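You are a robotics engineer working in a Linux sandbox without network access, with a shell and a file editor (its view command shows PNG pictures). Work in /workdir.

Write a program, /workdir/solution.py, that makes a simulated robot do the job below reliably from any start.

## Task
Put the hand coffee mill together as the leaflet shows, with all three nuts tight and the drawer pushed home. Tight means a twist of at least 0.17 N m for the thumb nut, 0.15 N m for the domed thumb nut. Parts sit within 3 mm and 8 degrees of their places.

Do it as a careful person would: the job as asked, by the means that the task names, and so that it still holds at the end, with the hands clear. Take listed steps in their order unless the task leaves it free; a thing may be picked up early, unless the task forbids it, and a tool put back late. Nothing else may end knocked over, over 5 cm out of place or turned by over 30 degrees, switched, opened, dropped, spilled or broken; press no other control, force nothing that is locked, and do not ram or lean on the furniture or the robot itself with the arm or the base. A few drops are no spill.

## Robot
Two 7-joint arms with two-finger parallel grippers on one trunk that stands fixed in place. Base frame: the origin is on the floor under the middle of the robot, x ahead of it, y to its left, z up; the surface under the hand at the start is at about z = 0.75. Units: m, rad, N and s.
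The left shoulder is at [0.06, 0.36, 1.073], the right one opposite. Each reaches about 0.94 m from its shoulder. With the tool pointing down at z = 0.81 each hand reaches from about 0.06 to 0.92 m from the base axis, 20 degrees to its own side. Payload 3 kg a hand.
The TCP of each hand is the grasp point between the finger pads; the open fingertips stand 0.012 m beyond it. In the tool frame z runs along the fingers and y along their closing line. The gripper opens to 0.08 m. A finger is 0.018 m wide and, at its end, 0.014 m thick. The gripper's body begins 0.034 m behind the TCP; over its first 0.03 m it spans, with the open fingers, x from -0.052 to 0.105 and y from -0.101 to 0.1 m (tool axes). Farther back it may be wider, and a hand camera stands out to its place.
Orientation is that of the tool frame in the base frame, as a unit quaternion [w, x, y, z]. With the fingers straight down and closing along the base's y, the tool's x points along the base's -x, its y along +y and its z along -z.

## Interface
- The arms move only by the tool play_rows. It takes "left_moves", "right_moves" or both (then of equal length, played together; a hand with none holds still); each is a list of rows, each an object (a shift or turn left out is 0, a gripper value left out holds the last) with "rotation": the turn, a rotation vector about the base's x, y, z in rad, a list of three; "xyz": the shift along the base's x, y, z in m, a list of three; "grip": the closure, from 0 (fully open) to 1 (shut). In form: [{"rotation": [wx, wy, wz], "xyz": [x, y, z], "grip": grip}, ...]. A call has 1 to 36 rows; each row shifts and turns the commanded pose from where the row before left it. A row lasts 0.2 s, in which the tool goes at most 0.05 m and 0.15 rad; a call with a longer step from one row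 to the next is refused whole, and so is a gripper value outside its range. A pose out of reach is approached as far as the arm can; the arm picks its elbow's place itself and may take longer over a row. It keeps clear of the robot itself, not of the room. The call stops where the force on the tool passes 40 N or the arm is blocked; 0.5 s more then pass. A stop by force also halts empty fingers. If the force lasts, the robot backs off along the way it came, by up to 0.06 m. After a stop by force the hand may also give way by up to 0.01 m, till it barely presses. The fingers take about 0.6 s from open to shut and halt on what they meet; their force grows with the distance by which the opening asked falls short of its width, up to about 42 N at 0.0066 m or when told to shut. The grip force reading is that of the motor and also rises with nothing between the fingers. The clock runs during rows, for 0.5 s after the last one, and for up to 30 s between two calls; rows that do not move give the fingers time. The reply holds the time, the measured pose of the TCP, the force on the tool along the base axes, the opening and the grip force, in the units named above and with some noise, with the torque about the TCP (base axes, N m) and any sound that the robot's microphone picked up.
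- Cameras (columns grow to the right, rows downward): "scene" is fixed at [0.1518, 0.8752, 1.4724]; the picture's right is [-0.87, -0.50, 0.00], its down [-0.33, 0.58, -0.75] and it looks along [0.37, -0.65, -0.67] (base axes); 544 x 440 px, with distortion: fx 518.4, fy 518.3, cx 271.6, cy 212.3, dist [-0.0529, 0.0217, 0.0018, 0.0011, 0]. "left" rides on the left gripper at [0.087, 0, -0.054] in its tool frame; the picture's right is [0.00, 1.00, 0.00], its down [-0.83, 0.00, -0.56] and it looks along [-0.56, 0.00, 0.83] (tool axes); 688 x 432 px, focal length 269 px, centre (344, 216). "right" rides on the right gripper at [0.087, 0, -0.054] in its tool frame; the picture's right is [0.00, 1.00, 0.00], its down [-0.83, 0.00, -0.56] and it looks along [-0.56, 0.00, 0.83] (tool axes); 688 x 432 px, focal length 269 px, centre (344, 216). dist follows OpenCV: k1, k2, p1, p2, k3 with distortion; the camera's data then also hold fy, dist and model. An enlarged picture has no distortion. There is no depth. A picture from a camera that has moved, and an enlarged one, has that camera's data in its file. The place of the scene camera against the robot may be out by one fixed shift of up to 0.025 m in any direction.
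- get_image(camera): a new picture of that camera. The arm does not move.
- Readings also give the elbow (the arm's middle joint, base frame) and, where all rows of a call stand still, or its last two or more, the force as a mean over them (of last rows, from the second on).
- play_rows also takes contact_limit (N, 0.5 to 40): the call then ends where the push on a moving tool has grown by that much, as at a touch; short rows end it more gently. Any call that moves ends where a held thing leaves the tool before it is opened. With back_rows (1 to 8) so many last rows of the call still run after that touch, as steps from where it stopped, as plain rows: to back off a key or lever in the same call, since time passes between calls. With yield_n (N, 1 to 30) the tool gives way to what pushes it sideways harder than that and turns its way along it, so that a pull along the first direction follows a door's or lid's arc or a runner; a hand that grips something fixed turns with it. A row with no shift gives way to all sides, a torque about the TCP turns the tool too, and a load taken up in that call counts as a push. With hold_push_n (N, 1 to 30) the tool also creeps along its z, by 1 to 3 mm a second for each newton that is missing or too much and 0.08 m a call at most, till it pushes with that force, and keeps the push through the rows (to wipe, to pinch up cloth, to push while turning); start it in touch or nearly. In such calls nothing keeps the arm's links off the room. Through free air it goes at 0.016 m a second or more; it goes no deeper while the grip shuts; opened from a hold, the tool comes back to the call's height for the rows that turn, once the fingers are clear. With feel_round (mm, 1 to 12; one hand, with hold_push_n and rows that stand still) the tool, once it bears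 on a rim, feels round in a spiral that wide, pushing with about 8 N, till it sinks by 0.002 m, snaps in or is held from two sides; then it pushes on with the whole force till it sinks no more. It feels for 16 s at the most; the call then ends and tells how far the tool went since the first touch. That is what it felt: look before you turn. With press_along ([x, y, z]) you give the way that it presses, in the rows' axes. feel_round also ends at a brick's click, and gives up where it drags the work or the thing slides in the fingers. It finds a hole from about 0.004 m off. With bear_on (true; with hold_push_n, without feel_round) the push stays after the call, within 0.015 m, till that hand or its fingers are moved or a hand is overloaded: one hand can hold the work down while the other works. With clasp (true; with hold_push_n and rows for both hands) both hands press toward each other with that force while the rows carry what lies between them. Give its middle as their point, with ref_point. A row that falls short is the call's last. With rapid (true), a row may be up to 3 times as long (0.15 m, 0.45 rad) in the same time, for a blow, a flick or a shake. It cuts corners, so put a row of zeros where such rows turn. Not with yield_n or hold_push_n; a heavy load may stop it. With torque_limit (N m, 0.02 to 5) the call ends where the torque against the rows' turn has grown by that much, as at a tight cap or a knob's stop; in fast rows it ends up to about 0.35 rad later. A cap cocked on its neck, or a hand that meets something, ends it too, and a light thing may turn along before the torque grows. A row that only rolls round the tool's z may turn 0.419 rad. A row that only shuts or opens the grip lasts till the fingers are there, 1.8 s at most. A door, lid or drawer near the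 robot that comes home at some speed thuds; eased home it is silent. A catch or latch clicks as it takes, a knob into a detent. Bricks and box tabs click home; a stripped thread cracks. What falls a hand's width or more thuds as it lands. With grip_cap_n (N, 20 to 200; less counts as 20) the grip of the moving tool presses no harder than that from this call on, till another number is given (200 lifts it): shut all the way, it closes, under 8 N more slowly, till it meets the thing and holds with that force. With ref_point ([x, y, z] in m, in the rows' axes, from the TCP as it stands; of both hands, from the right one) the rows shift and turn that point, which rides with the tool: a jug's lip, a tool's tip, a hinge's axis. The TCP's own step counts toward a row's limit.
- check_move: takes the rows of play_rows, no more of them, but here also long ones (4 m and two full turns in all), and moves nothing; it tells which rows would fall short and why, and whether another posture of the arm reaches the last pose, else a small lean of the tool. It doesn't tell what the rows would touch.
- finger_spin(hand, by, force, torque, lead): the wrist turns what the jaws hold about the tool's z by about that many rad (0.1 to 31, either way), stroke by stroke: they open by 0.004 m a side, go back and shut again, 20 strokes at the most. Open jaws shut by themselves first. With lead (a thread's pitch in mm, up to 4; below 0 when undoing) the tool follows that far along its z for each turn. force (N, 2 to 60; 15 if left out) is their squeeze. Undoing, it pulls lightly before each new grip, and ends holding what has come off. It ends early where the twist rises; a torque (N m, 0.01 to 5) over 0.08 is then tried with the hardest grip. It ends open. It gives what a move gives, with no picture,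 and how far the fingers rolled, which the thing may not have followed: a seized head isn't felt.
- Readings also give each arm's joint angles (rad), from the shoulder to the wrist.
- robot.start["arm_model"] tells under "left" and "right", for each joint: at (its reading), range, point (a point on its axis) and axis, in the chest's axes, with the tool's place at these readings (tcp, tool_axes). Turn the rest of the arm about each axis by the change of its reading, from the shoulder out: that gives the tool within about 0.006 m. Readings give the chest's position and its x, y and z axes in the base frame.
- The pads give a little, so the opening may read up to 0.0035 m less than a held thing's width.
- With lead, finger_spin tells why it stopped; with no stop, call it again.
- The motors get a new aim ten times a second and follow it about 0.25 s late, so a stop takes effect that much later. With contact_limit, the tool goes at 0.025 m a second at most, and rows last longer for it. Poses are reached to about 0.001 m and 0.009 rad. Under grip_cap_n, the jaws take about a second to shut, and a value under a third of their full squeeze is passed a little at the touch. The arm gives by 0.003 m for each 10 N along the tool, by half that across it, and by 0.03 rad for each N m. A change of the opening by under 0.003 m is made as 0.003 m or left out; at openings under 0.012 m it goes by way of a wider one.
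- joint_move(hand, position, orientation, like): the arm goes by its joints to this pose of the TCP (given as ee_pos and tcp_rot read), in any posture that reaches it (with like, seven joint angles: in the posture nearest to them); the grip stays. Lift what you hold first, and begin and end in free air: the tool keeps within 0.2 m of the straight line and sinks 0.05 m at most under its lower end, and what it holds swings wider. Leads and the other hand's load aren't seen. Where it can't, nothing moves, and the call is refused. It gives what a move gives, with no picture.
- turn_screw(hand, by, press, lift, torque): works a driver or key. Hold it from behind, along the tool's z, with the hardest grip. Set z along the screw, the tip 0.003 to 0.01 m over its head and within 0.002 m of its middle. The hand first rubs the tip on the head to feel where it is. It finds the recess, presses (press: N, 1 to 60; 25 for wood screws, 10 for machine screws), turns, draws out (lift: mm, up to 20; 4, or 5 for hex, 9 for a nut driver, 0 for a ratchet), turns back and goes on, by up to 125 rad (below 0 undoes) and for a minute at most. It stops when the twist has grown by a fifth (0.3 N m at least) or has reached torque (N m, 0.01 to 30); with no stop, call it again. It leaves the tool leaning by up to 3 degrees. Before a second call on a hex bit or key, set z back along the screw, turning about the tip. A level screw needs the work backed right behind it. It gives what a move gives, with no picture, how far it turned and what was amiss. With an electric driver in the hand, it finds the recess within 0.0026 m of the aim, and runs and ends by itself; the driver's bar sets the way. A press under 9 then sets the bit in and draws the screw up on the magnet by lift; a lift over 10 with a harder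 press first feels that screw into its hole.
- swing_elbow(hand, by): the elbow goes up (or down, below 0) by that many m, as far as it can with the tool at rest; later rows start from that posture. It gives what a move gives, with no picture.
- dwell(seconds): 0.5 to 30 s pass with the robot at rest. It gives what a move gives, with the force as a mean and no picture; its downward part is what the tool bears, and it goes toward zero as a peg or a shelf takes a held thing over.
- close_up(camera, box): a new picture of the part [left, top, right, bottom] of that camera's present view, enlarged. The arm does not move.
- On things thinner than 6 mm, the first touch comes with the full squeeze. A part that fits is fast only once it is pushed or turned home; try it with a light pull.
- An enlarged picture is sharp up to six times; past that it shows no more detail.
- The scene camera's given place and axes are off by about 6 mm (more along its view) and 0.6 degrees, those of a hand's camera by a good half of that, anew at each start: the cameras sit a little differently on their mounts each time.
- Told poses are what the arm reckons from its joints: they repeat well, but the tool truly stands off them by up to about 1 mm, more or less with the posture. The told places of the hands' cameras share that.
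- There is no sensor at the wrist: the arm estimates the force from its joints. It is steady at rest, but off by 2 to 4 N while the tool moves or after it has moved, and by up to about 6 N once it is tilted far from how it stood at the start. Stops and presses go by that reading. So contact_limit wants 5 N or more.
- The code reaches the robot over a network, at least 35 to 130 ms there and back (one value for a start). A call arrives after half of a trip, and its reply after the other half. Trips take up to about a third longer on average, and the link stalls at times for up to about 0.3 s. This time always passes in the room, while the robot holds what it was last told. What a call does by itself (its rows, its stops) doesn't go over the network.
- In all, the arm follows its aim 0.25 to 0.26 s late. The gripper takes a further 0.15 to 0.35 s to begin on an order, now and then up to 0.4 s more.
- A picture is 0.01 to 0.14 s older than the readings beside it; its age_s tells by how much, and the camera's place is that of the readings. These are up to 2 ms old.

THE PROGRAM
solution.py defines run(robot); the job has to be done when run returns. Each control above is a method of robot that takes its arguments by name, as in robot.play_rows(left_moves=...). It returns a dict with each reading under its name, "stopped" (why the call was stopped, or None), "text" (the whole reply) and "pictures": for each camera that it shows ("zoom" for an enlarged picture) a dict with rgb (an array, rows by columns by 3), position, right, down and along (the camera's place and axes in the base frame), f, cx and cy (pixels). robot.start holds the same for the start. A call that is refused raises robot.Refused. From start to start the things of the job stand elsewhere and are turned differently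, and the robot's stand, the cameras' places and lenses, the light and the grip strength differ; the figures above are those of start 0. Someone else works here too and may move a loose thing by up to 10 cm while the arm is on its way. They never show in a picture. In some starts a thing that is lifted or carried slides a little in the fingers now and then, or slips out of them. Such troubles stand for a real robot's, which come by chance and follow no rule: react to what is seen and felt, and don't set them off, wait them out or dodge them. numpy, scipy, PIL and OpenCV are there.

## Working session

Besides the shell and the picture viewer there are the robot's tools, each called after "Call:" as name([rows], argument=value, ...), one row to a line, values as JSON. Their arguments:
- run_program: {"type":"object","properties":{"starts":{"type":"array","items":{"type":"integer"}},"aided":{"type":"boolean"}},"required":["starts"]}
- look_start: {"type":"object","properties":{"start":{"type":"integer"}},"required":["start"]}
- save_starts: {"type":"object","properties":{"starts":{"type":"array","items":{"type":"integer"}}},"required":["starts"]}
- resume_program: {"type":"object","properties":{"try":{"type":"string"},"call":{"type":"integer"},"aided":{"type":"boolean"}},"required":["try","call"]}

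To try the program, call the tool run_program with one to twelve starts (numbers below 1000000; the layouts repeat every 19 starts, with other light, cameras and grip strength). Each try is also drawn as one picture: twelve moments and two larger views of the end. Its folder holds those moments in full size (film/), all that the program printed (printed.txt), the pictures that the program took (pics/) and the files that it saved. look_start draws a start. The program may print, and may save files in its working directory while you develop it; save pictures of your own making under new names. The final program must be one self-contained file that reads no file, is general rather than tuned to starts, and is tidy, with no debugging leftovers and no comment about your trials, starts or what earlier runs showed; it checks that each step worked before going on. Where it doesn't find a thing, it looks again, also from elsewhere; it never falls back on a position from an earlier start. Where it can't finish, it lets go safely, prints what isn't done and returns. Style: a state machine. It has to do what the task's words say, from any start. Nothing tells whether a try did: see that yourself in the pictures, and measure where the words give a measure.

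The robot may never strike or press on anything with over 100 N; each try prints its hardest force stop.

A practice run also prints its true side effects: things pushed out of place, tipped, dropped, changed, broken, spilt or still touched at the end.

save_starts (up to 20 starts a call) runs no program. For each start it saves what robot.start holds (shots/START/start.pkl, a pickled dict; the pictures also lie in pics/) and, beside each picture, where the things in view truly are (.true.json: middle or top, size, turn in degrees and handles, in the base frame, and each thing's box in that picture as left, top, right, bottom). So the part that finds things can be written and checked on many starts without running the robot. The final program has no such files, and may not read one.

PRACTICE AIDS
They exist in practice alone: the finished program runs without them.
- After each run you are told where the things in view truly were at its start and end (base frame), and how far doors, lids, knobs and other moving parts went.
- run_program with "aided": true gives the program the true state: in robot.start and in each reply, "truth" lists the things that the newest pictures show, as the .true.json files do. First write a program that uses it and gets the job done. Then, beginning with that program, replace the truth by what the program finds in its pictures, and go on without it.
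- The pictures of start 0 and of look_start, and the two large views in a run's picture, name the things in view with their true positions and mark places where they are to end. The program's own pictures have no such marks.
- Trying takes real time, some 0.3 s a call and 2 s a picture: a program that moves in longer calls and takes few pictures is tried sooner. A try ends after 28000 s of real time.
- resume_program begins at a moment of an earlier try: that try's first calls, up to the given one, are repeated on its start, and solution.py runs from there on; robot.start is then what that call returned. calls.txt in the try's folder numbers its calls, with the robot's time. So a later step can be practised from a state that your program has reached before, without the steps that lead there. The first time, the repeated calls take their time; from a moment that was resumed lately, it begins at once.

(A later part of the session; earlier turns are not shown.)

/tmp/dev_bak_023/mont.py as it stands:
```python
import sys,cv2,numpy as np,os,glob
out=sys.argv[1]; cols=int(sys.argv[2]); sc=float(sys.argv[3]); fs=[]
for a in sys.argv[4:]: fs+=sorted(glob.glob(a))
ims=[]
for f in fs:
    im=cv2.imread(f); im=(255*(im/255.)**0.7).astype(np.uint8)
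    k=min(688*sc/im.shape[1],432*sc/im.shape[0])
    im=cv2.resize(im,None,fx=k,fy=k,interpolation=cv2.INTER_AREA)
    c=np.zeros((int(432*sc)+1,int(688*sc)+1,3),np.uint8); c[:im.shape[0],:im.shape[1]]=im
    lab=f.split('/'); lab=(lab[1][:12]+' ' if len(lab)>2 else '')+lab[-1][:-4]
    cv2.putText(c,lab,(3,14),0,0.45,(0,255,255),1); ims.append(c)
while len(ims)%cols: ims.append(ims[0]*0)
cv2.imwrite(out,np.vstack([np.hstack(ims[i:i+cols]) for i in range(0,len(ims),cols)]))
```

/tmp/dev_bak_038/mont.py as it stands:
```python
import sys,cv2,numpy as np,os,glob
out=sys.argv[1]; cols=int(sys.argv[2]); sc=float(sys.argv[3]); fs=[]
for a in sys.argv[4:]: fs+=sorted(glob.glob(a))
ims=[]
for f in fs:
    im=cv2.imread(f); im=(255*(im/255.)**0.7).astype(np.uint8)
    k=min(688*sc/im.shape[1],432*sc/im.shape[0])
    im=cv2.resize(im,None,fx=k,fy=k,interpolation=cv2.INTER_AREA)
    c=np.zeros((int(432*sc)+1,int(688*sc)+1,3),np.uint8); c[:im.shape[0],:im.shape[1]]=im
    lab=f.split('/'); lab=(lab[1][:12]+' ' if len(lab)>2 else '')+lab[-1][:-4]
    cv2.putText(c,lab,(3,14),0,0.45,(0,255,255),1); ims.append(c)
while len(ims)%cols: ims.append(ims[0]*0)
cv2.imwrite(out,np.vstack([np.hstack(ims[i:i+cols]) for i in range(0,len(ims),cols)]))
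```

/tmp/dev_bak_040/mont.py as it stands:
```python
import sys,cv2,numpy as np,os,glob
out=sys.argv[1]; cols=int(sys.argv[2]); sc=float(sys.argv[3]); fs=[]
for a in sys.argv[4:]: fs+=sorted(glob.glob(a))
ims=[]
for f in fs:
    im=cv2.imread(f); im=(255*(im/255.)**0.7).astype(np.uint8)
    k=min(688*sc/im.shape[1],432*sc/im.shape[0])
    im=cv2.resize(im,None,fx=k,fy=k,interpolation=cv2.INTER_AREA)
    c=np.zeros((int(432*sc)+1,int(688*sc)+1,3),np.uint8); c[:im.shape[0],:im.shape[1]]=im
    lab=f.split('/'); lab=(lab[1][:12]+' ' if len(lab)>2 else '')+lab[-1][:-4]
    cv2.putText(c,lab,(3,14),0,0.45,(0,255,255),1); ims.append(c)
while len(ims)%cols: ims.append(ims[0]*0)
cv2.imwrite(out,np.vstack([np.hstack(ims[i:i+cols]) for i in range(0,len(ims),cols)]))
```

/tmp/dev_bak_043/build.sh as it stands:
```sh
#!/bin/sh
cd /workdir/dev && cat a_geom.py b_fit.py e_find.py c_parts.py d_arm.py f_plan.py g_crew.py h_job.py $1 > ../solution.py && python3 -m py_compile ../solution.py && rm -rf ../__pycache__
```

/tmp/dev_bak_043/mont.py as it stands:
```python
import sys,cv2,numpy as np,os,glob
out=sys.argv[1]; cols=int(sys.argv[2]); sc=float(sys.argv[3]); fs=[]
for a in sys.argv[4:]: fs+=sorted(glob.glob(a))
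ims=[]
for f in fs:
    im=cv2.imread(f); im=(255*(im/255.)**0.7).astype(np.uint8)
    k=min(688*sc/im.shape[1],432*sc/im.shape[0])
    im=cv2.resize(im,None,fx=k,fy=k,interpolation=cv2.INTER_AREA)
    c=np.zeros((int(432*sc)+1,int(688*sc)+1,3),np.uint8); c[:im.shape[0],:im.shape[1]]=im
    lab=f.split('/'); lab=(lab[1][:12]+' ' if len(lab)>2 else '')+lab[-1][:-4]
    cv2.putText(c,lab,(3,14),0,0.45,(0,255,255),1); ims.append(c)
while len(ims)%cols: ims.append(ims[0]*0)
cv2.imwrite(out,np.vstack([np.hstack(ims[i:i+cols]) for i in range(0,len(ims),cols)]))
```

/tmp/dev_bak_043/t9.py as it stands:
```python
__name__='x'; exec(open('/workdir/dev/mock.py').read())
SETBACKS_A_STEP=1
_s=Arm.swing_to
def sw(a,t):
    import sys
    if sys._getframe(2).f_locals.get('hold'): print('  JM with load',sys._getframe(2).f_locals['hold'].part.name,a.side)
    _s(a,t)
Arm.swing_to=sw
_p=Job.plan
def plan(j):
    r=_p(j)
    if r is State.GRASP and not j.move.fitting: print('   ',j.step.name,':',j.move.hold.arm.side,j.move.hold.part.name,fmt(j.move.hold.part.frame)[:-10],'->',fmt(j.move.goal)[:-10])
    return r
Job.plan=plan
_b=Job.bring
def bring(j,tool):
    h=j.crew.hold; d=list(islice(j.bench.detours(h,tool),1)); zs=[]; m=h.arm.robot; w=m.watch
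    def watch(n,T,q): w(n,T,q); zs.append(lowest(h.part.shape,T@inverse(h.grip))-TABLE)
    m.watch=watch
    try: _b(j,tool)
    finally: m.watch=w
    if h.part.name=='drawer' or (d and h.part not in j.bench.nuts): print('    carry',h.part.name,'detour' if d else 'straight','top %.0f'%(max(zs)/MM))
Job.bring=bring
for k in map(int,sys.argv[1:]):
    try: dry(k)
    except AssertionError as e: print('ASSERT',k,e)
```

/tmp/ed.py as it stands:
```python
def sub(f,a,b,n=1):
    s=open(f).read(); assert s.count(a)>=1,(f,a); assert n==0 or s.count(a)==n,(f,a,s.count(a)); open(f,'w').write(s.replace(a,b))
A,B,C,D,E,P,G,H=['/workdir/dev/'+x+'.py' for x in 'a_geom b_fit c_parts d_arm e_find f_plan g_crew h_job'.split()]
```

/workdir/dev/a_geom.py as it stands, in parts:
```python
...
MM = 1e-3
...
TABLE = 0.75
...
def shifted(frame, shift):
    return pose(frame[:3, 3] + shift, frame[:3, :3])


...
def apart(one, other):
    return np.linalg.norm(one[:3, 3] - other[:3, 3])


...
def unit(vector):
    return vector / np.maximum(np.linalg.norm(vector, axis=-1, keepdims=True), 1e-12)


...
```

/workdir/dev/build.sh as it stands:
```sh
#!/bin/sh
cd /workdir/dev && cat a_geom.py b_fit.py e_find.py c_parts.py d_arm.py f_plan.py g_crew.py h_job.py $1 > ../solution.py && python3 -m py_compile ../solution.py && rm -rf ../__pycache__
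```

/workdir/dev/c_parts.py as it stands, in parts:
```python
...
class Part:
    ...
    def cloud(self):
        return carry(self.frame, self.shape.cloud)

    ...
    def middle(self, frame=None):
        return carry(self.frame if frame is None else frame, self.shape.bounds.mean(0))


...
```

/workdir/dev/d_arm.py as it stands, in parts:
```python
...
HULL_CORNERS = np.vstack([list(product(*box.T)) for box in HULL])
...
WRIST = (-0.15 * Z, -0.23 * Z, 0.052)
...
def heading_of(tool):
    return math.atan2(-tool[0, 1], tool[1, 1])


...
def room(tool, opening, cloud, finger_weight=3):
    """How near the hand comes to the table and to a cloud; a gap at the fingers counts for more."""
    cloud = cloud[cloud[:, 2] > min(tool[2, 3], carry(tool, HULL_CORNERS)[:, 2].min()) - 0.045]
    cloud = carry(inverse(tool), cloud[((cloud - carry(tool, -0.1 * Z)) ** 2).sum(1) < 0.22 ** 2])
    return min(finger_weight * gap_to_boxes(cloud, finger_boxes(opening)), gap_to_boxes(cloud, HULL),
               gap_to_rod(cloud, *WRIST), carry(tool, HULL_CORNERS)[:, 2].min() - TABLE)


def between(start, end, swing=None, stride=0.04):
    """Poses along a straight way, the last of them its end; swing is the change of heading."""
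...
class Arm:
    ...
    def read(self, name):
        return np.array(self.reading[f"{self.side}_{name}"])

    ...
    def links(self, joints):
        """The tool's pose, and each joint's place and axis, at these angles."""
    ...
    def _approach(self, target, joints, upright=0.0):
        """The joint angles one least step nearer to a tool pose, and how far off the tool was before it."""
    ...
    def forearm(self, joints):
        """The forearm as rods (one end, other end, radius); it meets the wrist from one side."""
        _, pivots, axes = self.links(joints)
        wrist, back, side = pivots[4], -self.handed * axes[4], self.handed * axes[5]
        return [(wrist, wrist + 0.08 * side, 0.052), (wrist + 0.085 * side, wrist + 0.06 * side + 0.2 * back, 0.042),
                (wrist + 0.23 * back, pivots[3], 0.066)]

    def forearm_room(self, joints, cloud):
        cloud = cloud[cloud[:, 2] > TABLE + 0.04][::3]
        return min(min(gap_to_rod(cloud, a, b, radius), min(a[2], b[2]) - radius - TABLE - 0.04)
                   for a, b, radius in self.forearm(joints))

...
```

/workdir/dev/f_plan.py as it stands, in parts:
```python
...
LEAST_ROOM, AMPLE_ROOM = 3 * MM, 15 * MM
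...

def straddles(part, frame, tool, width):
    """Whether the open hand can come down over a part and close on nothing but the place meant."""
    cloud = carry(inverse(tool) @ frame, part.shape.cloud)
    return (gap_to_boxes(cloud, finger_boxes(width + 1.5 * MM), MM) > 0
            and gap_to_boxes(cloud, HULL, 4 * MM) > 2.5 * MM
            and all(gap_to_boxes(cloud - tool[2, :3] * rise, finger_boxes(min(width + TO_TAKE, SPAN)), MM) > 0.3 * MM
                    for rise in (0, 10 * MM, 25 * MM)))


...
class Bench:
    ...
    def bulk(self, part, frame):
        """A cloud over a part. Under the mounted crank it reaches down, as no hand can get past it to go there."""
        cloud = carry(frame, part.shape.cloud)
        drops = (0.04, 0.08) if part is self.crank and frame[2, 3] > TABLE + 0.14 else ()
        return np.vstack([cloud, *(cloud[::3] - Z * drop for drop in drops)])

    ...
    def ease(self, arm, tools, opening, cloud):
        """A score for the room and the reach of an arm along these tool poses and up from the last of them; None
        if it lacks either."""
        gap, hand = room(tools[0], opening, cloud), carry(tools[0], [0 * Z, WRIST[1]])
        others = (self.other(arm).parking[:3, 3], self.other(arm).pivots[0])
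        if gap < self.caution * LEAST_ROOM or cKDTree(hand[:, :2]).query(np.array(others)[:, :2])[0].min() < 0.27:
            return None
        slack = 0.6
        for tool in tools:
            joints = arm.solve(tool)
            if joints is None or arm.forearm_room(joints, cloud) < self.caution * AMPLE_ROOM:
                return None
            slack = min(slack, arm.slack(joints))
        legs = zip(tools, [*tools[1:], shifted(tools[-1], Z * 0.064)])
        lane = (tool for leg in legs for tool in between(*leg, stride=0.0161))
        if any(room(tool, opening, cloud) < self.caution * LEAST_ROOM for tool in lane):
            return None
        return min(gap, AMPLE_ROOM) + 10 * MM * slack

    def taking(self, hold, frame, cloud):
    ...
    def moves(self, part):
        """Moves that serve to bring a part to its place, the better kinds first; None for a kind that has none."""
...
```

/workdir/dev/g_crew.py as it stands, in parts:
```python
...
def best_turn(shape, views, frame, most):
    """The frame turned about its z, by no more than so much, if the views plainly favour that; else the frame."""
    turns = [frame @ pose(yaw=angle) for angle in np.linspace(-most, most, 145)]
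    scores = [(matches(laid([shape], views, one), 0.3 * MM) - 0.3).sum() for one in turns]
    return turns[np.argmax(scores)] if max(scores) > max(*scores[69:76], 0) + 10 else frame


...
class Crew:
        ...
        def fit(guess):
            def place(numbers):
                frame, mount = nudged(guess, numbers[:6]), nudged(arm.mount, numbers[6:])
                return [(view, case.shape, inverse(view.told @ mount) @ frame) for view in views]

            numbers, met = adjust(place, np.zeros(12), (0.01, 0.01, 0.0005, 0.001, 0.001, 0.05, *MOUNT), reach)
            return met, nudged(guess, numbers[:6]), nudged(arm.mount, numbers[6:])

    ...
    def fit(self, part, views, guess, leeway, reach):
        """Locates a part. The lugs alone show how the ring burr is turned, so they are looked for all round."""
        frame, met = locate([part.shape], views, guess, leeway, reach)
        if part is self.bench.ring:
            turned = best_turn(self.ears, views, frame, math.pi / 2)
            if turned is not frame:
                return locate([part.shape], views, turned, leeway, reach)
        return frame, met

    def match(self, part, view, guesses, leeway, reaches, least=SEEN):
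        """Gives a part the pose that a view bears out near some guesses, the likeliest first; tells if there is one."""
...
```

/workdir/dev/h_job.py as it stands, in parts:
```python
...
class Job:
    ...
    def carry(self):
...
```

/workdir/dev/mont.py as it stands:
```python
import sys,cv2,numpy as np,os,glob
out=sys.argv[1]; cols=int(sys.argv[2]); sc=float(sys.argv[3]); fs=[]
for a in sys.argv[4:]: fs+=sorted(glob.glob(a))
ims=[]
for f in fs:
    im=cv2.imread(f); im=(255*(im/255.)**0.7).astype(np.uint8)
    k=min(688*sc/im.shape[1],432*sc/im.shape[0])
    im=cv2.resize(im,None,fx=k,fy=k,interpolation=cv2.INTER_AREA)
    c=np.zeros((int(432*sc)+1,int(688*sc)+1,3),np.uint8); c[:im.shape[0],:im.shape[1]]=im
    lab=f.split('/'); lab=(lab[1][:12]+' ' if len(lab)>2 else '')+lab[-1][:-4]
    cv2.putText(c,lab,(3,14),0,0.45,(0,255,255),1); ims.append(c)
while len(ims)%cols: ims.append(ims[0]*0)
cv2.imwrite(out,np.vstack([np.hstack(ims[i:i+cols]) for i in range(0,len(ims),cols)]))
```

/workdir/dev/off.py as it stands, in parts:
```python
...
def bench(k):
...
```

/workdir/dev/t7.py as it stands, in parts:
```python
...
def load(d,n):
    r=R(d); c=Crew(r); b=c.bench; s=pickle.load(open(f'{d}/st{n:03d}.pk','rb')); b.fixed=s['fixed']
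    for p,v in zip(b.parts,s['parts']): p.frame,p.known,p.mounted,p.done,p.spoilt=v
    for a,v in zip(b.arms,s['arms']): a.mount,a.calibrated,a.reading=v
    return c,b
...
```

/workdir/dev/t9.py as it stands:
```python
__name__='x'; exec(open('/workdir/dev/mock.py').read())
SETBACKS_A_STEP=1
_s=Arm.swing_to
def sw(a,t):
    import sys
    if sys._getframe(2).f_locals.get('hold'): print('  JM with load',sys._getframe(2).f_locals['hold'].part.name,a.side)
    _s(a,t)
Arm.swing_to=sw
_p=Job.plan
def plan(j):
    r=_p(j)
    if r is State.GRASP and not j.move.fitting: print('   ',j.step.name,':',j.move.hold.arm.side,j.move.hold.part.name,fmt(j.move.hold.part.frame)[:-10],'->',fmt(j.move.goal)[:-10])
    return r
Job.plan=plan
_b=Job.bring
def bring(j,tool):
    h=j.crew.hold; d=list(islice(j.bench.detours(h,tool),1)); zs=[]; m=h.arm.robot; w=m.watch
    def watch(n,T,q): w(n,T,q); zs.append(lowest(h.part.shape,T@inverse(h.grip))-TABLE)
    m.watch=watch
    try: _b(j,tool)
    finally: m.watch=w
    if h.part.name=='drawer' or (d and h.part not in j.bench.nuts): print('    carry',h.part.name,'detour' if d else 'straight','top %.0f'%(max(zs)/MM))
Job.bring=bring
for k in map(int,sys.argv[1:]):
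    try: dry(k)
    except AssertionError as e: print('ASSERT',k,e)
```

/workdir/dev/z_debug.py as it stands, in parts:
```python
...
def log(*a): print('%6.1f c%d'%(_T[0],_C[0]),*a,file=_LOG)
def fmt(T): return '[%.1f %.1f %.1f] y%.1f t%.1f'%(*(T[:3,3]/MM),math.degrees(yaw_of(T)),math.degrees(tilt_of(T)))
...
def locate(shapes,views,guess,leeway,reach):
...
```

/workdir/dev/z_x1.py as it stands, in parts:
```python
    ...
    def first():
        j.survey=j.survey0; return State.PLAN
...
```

View /tmp/m.png

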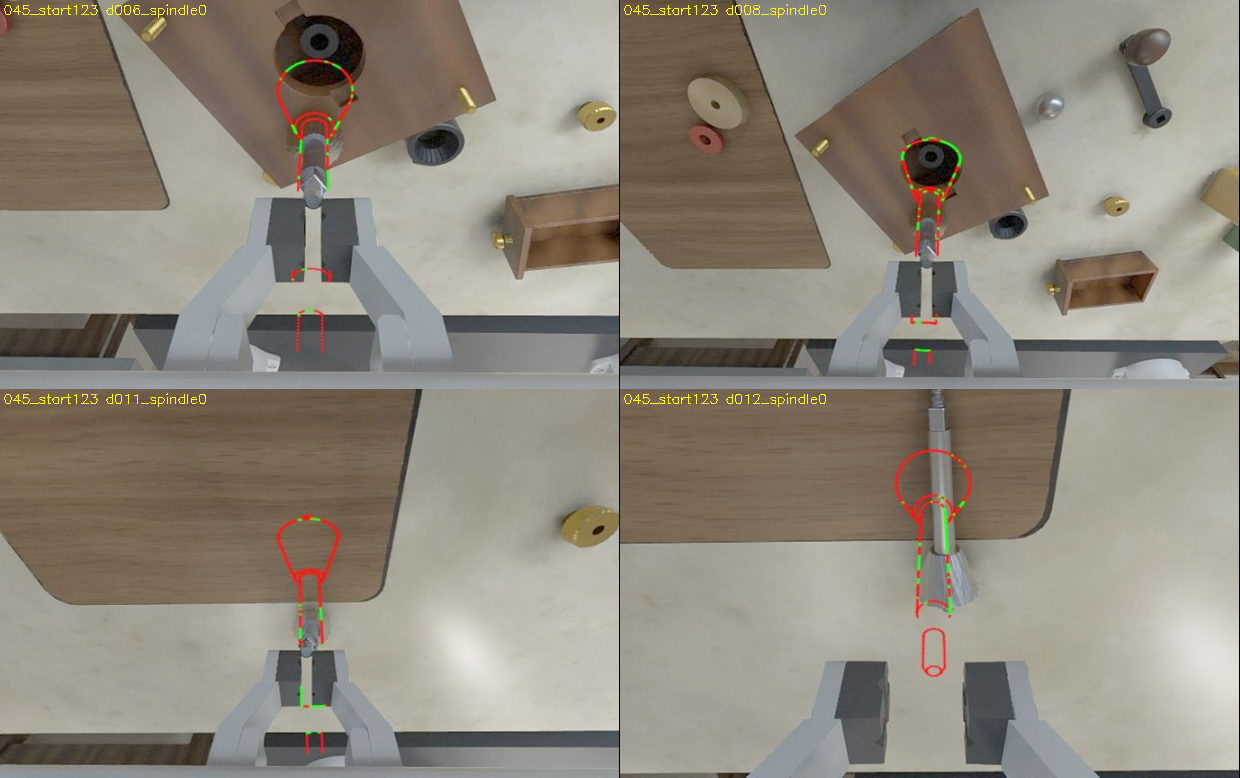

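```bash
cd /workdir; grep -n "c426" runs/045_start115/log.txt | cut -c1-700; grep -E "^ *42[56]" runs/045_start115/calls.txt | cut -c1-600; cat dev/t7.py; ls runs/045_start115/film
```

```text
248: 751.0 c426    call play_rows 23.9s stopped in row 18 (left hand): the force on the tool passed its limit at 40 N (the readings are from after the stop); the commanded pose is now the measured one  q [0.33, 0.43, -0.11, 2.21, -1.54, 0.61, -0.74]
249: 751.0 c426    travel: the left arm was stopped: stopped in row 18 (left hand): the force on the tool passed its limit at 40 N (the readings are from after the stop); the commanded pose is now the measured one from [603.4 321.1 893.8] y120.7 t179.7 h-1.04 [-0.0, 0.26, 0.08, 2.24, -0.04, 0.64, -0.94] to [627.7 285.5 812.9] y45.0 t134.2 h-2.36 now [627.4 286.2 841.5] y45.2 t134.1
250: 751.0 c426   SETBACK the left arm was stopped: stopped in row 18 (left hand): the force on the tool passed its limit at 40 N (the readings are from after the stop); the commanded pose is now the measured one
251: 751.0 c426 RECOVER domed nut
252: 751.0 c426 PLAN domed nut
253: 751.0 c426 SHOVE domed nut
425 727.2 s close_up
426 751.0 s play_rows
exec(open('/workdir/dev/off.py').read())
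class R:
    def __init__(s,d): s.start=pickle.load(open(d+'/start.pk','rb'))
def load(d,n):
    r=R(d); c=Crew(r); b=c.bench; s=pickle.load(open(f'{d}/st{n:03d}.pk','rb')); b.fixed=s['fixed']
    for p,v in zip(b.parts,s['parts']): p.frame,p.known,p.mounted,p.done,p.spoilt=v
    for a,v in zip(b.arms,s['arms']): a.mount,a.calibrated,a.reading=v
    return c,b
if __name__=='__main__':
    c,b=load('runs/018_start39',18); a=b.left
    print(a.limits.round(2), a.joints, fmt(a.tool), fmt(b.right.tool))
    for place,h,l in STATIONS:
        for st in (0*X,.07*X,.07*Y):
            t=stance((0,0,0),h,l); t=shifted(t,place-(t@CAMERA)[:3,3]+st)
            w=carry(t,-.207*Z); j=a.solve(t)
            print(place,st,'%.3f'%np.linalg.norm(w-a.pivots[0]),None if j is None else j.round(2))
00_0s.png
01_23s.png
02_82s.png
03_139s.png
04_180s.png
05_257s.png
06_329s.png
07_483s.png
08_603s.png
09_751s.png
10_1049s.png
11_1134s.png
```

```bash
cd /workdir; ls runs/045_start115/st42*; cat > dev/t46.py <<'EOF'
__name__='x'; exec(open('/workdir/dev/t7.py').read())
c,b=load('runs/045_start115',425); a=b.left
q=np.array([0.33,0.43,-0.11,2.21,-1.54,0.61,-0.74]); T,pv,ax=a.links(q); print(fmt(T),heading_of(T))
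for dz in (0,-.01,-.02,-.03):
    t=shifted(T,Z*dz); qq=q
    for _ in range(5): qq=a._approach(t,qq)[0]
    print(dz,[(p.name,round(room(t,.038,b.bulk(p,p.frame),1)/MM),round(a.forearm_room(qq,p.cloud)/MM) if p.cloud[:,2].max()>TABLE+.045 else None) for p in b.parts if np.linalg.norm(p.middle()-T[:3,3])<.3],'fixed',round(room(t,.038,b.fixed,1)/MM),round(a.forearm_room(qq,b.fixed)/MM))
print([ (np.round(x,3),np.round(y,3),r) for x,y,r in a.forearm(q)])
print(carry(T,HULL_CORNERS)[:,2].min(), carry(T,WRIST[0]),carry(T,WRIST[1]))
for p in b.parts: print(p.name,fmt(p.frame))
EOF
OMP_NUM_THREADS=1 python3 dev/t46.py; python3 -c "
import cv2
im=cv2.imread('/workdir/runs/045_start115/film/09_751s.png'); print(im.shape); cv2.imwrite('/tmp/m.png',cv2.resize(((im[80:340,60:400]/255.)**.6*255).astype('uint8'),None,fx=3,fy=3,interpolation=cv2.INTER_CUBIC))"
```

```text
runs/045_start115/st425.pk
runs/045_start115/st426.pk
[626.6 286.0 838.8] yaw 44.9 tilt 134.41 -2.360116492934703
0 [('case', -1, 149), ('spindle', 30, 149), ('ring burr', 30, 149), ('hopper', 30, 149), ('first thumb nut', 29, 149), ('second thumb nut', 30, 149), ('collar', 30, 149), ('crank', 30, 149), ('domed nut', 30, None), ('drawer', 30, None)] fixed 30 149
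-0.01 [('case', 1, 141), ('spindle', 30, 141), ('ring burr', 30, 141), ('hopper', 30, 141), ('first thumb nut', 23, 141), ('second thumb nut', 30, 141), ('collar', 30, 141), ('crank', 30, 141), ('domed nut', 30, None), ('drawer', 30, None)] fixed 30 141
-0.02 [('case', 4, 133), ('spindle', 30, 133), ('ring burr', 30, 133), ('hopper', 27, 133), ('first thumb nut', 20, 133), ('second thumb nut', 30, 133), ('collar', 30, 133), ('crank', 30, 133), ('domed nut', 30, None), ('drawer', 30, None)] fixed 30 133
-0.03 [('case', 8, 125), ('spindle', 30, 125), ('ring burr', 30, 125), ('hopper', 22, 125), ('first thumb nut', 20, 125), ('second thumb nut', 30, 125), ('collar', 30, 125), ('crank', 30, 125), ('domed nut', 29, None), ('drawer', 30, None)] fixed 30 125
[(array([0.512, 0.256, 1.03 ]), array([0.444, 0.271, 0.991]), 0.052), (array([0.439, 0.272, 0.989]), array([0.365, 0.282, 1.176]), 0.042), (array([0.402, 0.273, 1.231]), array([0.258, 0.302, 1.326]), 0.066)]
0.8330617138500679 [0.55039958 0.21071585 0.94375137] [0.5097337  0.17056851 0.99973777]
case [732.8 297.9 749.2] yaw -141.8 tilt 0.01
spindle [732.5 297.6 803.2] yaw -24.0 tilt 0.01
ring burr [732.8 297.9 816.2] yaw 38.9 tilt 0.01
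hopper [732.8 297.9 836.2] yaw 83.3 tilt 0.01
first thumb nut [723.4 216.0 840.4] yaw -0.5 tilt 0.18
second thumb nut [742.2 379.3 841.3] yaw -0.3 tilt 0.25
collar [732.8 297.9 890.2] yaw -111.6 tilt 0.01
crank [732.8 297.9 899.2] yaw -24.4 tilt 0.01
domed nut [627.7 285.5 749.2] yaw -11.9 tilt 0.21
drawer [577.3 52.1 749.3] yaw 92.8 tilt 0.11
(400, 640, 3)
```

View /tmp/m.png

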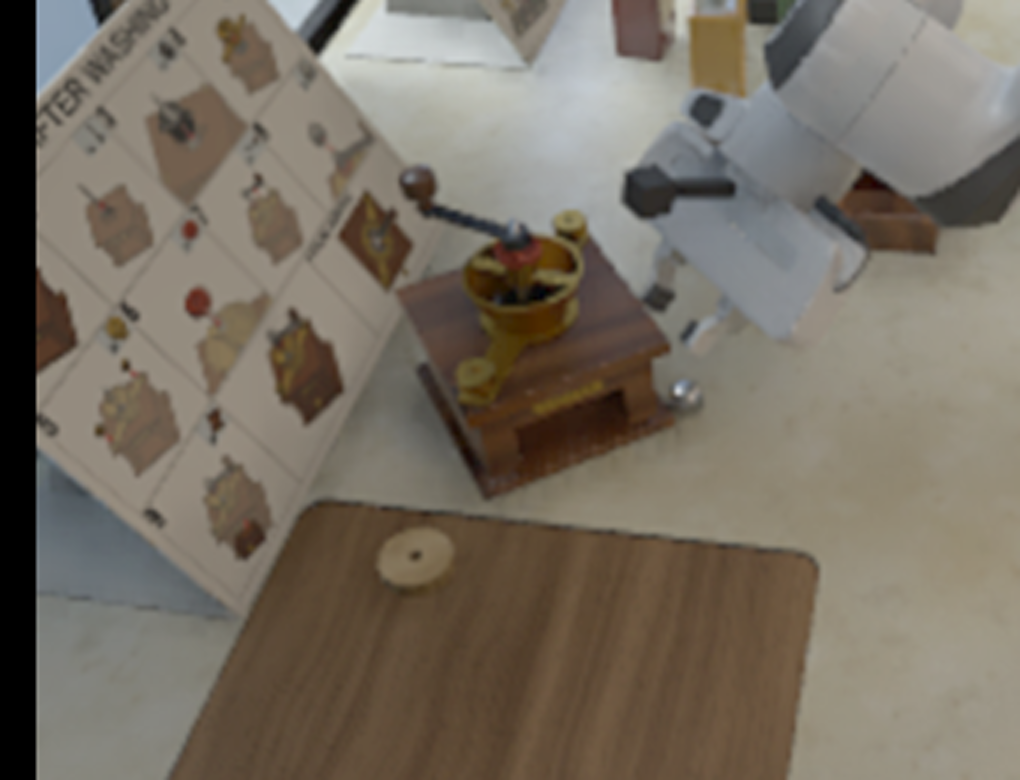

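```bash
cd /workdir; cat > /tmp/r.py <<'EOF'
import glob,re
for f in sorted(glob.glob('runs/0[34]*_start*/log.txt')):
    L=open(f).read().split('\n'); st=''; prev=None; bad=sum('ring burr will not' in l for l in L)
    for l in L:
        m=re.match(r'\s*(\S+) c(\d+) ([A-Z_]+) ',l)
        if m: st=m[3]
        m=re.match(r'\s*(\S+) c(\d+)\s+fit (d\d+) match ring met (\S+) d \[(.*?)\] \[(.*?)\] .* y(\S+) t',l)
        if m:
            cur=(m[2],float(m[4]),float(m[7]),m[3])
            if prev and prev[0]==cur[0]:
                dy=(cur[2]-prev[2]+90)%180-90
                if abs(dy)>4: print(f[5:17],st,cur[3],'%.2f -> %.2f dy %.0f'%(prev[1],cur[1],dy),'WORSE' if cur[1]<prev[1] else '','bad' if bad else '')
            prev=cur
EOF
python3 /tmp/r.py | tail -90; python3 dev/mont.py /tmp/m.png 2 0.9 runs/045_start120/d012_ring0.jpg runs/045_start120/d013_ring0.jpg runs/045_start120/d014_ring0.jpg runs/045_start120/d018_ring0.jpg
```

```text
041_start207 GRASP d017 0.61 -> 0.70 dy -19  
043_start112 GRASP d013 0.59 -> 0.70 dy -20  
045_start120 GRASP d014 0.79 -> 0.74 dy -53 WORSE bad
045_start120 SET_DOWN d032 0.63 -> 0.72 dy 63  bad
```

View /tmp/m.png

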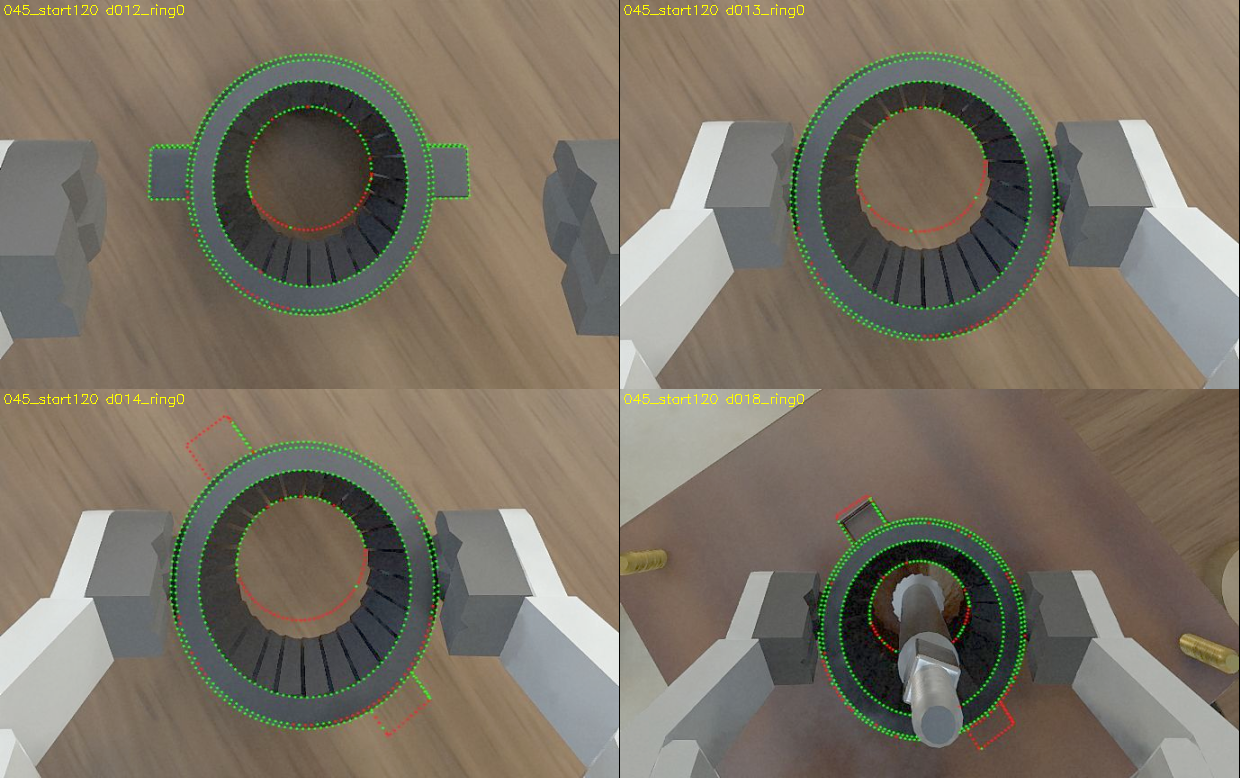

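```bash
cd /workdir; cat > /tmp/e3.py <<'EOF'
exec(open('/tmp/ed.py').read())
sub(G,"""        frame, met = locate([part.shape], views, guess, leeway, reach)
        if part is self.bench.ring:
            turned = best_turn(self.ears, views, frame, math.pi / 2)
            if turned is not frame:
                return locate([part.shape], views, turned, leeway, reach)
        return frame, met
""","""        frame, met = locate([part.shape], views, guess, leeway, reach)
        turned = best_turn(self.ears, views, frame, math.pi / 2) if part is self.bench.ring else frame
        if turned is frame:
            return frame, met
        return max((frame, met), locate([part.shape], views, turned, leeway, reach), key=lambda fit: fit[1])
""")
sub(P,"""        legs = zip(tools, [*tools[1:], shifted(tools[-1], Z * 0.064)])
        lane = (tool for leg in legs for tool in between(*leg, stride=0.0161))
        if any(room(tool, opening, cloud) < self.caution * LEAST_ROOM for tool in lane):
            return None
        return min(gap, AMPLE_ROOM) + 10 * MM * slack
""","""        legs = zip(tools, [*tools[1:], shifted(tools[-1], Z * 0.064)])
        if any(gap < self.caution * LEAST_ROOM for leg in legs for gap in room_along(*leg, opening, cloud)):
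            return None
        return min(gap, AMPLE_ROOM) + 10 * MM * slack
""")
sub(P,"""def straddles(""","""def room_along(start, end, opening, cloud):
    \"\"\"The hand's room at poses along a straight way, which lie closer together where there is little of it.\"\"\"
    for tool in between(start, end, stride=16.1 * MM):
        gap = room(tool, opening, cloud)
        yield gap
        if gap < 10 * MM:
            step = unit(end[:3, 3] - start[:3, 3]) * 5.4 * MM
            yield from (room(shifted(tool, step * side), opening, cloud) for side in (-1, 1) if apart(tool, end) > MM or side < 0)


def straddles(""")
EOF
python3 /tmp/e3.py; sh dev/build.sh z_debug.py; cat >> dev/t46.py <<'EOF'
import time
for ca in (1,.5,.2):
    b.caution=ca; t=time.time(); m=first(b.moves(b.dome)); print(ca,m and (m.hold.arm.side,m.hold.part.name,fmt(m.hold.part.frame@m.hold.grip)),time.time()-t)
EOF
cat dev/off.py | head -20; OMP_NUM_THREADS=1 python3 dev/t46.py | tail -3
```

```text
import sys,time,pickle; sys.path.insert(0,'/workdir/dev'); import sv,lay
for f in 'a_geom b_fit e_find c_parts d_arm f_plan g_crew h_job'.split(): exec(compile(open(f'/workdir/dev/{f}.py').read(),f,'exec'))
NM={'mill case':'case','burr spindle':'spindle','ring burr':'ring','hopper':'hopper','thumb nut':'nut','thrust collar':'collar','crank':'crank','domed thumb nut':'dome','grounds drawer':'drawer'}
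def tp(t): n=NM[t['name']]; return pose(t['centre'][:2]+[TABLE],yaw=math.radians(t['yaw']))@pose({'crank':(-.0438,0,0),'drawer':(0,-.0447,0)}.get(n,(0,0,0)))
def fmt(T): return '[%.1f %.1f %.1f] yaw %.1f tilt %.2f'%(*(T[:3,3]/MM),math.degrees(yaw_of(T)),math.degrees(tilt_of(T)))
class R0:
    def __init__(s,k): s.start=pickle.load(open(f'/workdir/shots/{k}/start.pkl','rb'))
def bench(k):
    r=R0(k); b=Bench(Arm(r,'left'),Arm(r,'right')); T=lay.truth(k); nuts=list(b.nuts); fx=[]
    for t in T:
        n=NM.get(t['name'])
        if n:
            p=(nuts.pop(0) if nuts else b.case) if n=="nut" else getattr(b,n)
            if not p.known: p.frame=tp(t); p.known=True
        elif 'syrup' in t['name']:
            fx.append(carry(pose(t['centre'][:2]+[TABLE],yaw=math.radians(t['yaw'])),Shape(2).box((-25,25),(-25,25),(0,105)).box((-10,10),(-10,10),(105,132)).cloud))
            if 'vanilla' in t['name']: sh=np.array(t['centre'])-(.628,-.165,.816)
    L=([np.array(t['centre']) for t in T if 'leaflet' in t['name']]+[np.array((.91,.33,0))])[0]-sh
    for y0,y1,x0 in((L[1]-.21,L[1]+.21,L[0]-.0965),(-.6,-.185,.82)):
        fx.append(np.array([(x0+s*.12,y,TABLE+s*.265) for s in np.arange(0,1,.02) for y in np.arange(y0,y1,.006)])+sh)
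1 None 4.6337597370147705
0.5 None 6.577908039093018
0.2 None 6.582383394241333
```

```bash
cd /workdir; cat > /tmp/e4.py <<'EOF'
exec(open('/tmp/ed.py').read())
s=open(P).read()
a=s.index("def room_along("); b=s.index("def straddles(")
s=s[:a]+'''def least_room(start, end, opening, cloud):
    """The hand's least room on a straight way, which is tried more closely if there is little."""
    for stride in (16.1 * MM, 5.4 * MM):
        gap = min(room(tool, opening, cloud) for tool in between(start, end, stride=stride))
        if not 0 < gap < 8 * MM:
            break
    return gap


'''+s[b:]
open(P,'w').write(s)
sub(P,"any(gap < self.caution * LEAST_ROOM for leg in legs for gap in room_along(*leg, opening, cloud))","any(least_room(*leg, opening, cloud) < self.caution * LEAST_ROOM for leg in legs)")
EOF
python3 /tmp/e4.py; sh dev/build.sh z_debug.py; OMP_NUM_THREADS=1 python3 dev/t46.py | tail -3; (OMP_NUM_THREADS=1 python3 dev/t9.py 0 1 2 3 4 5 6 7 8 > /tmp/t9c.txt 2>&1 &); OMP_NUM_THREADS=1 timeout 540 python3 dev/t9.py 9 10 11 12 13 14 15 16 17 18 > /tmp/t9d.txt 2>&1; cat /tmp/t9c.txt /tmp/t9d.txt | grep -E "==|Not|in " | cut -c1-60; cat /tmp/t9c.txt /tmp/t9d.txt | grep -v == > /tmp/x1; grep -v == /tmp/t9a.txt | diff - /tmp/x1 | head -30
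```

```text
1 None 4.60782527923584
0.5 None 6.569349050521851
0.2 None 6.548764228820801
== 0: 823 s, 200 calls, 135 pics, 0 jm, 8 se, cpu 52 {'views
== 1: 762 s, 163 calls, 111 pics, 0 jm, 2 se, cpu 32 {'views
== 2: 848 s, 176 calls, 115 pics, 2 jm, 5 se, cpu 24 {'views
== 3: 827 s, 179 calls, 130 pics, 1 jm, 7 se, cpu 55 {'views
== 4: 794 s, 176 calls, 127 pics, 1 jm, 6 se, cpu 40 {'views
== 5: 812 s, 187 calls, 122 pics, 2 jm, 2 se, cpu 35 {'views
== 6: 800 s, 184 calls, 118 pics, 1 jm, 9 se, cpu 35 {'views
== 7: 861 s, 204 calls, 135 pics, 0 jm, 11 se, cpu 94 {'view
== 9: 844 s, 164 calls, 111 pics, 0 jm, 2 se, cpu 44 {'views
== 10: 806 s, 175 calls, 127 pics, 1 jm, 5 se, cpu 37 {'view
== 11: 827 s, 180 calls, 133 pics, 1 jm, 6 se, cpu 26 {'view
== 12: 807 s, 187 calls, 131 pics, 0 jm, 8 se, cpu 45 {'view
== 13: 887 s, 179 calls, 130 pics, 0 jm, 10 se, cpu 35 {'vie
== 14: 792 s, 171 calls, 123 pics, 1 jm, 4 se, cpu 39 {'view
== 15: 808 s, 191 calls, 134 pics, 2 jm, 5 se, cpu 33 {'view
== 16: 859 s, 201 calls, 135 pics, 1 jm, 8 se, cpu 52 {'view
== 17: 830 s, 175 calls, 130 pics, 1 jm, 3 se, cpu 36 {'view
== 18: 856 s, 197 calls, 126 pics, 1 jm, 7 se, cpu 48 {'view
37,42d36
<     case : left case [653.0 280.0 750.0] yaw -175.0 -> [623.0 280.0 750.0] yaw -160.0
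<     spindle : left domed nut [528.0 368.0 750.0] yaw -127.0 -> [380.0 -60.0 750.0] yaw -127.0
<     drawer : left drawer [537.3 6.7 750.0] yaw -49.0 -> [436.1 51.5 750.0] yaw -79.0
<     carry drawer straight top 17
<     carry drawer straight top 204
< The mill is put together.
```

```bash
cd /workdir; rm -rf /tmp/dev_bak_045; cp -r dev /tmp/dev_bak_045; tail -2 /tmp/t9c.txt | cut -c1-80
```

```text
The mill is put together.
== 7: 861 s, 204 calls, 135 pics, 0 jm, 11 se, cpu 94 {'views left': 4, ('things
```

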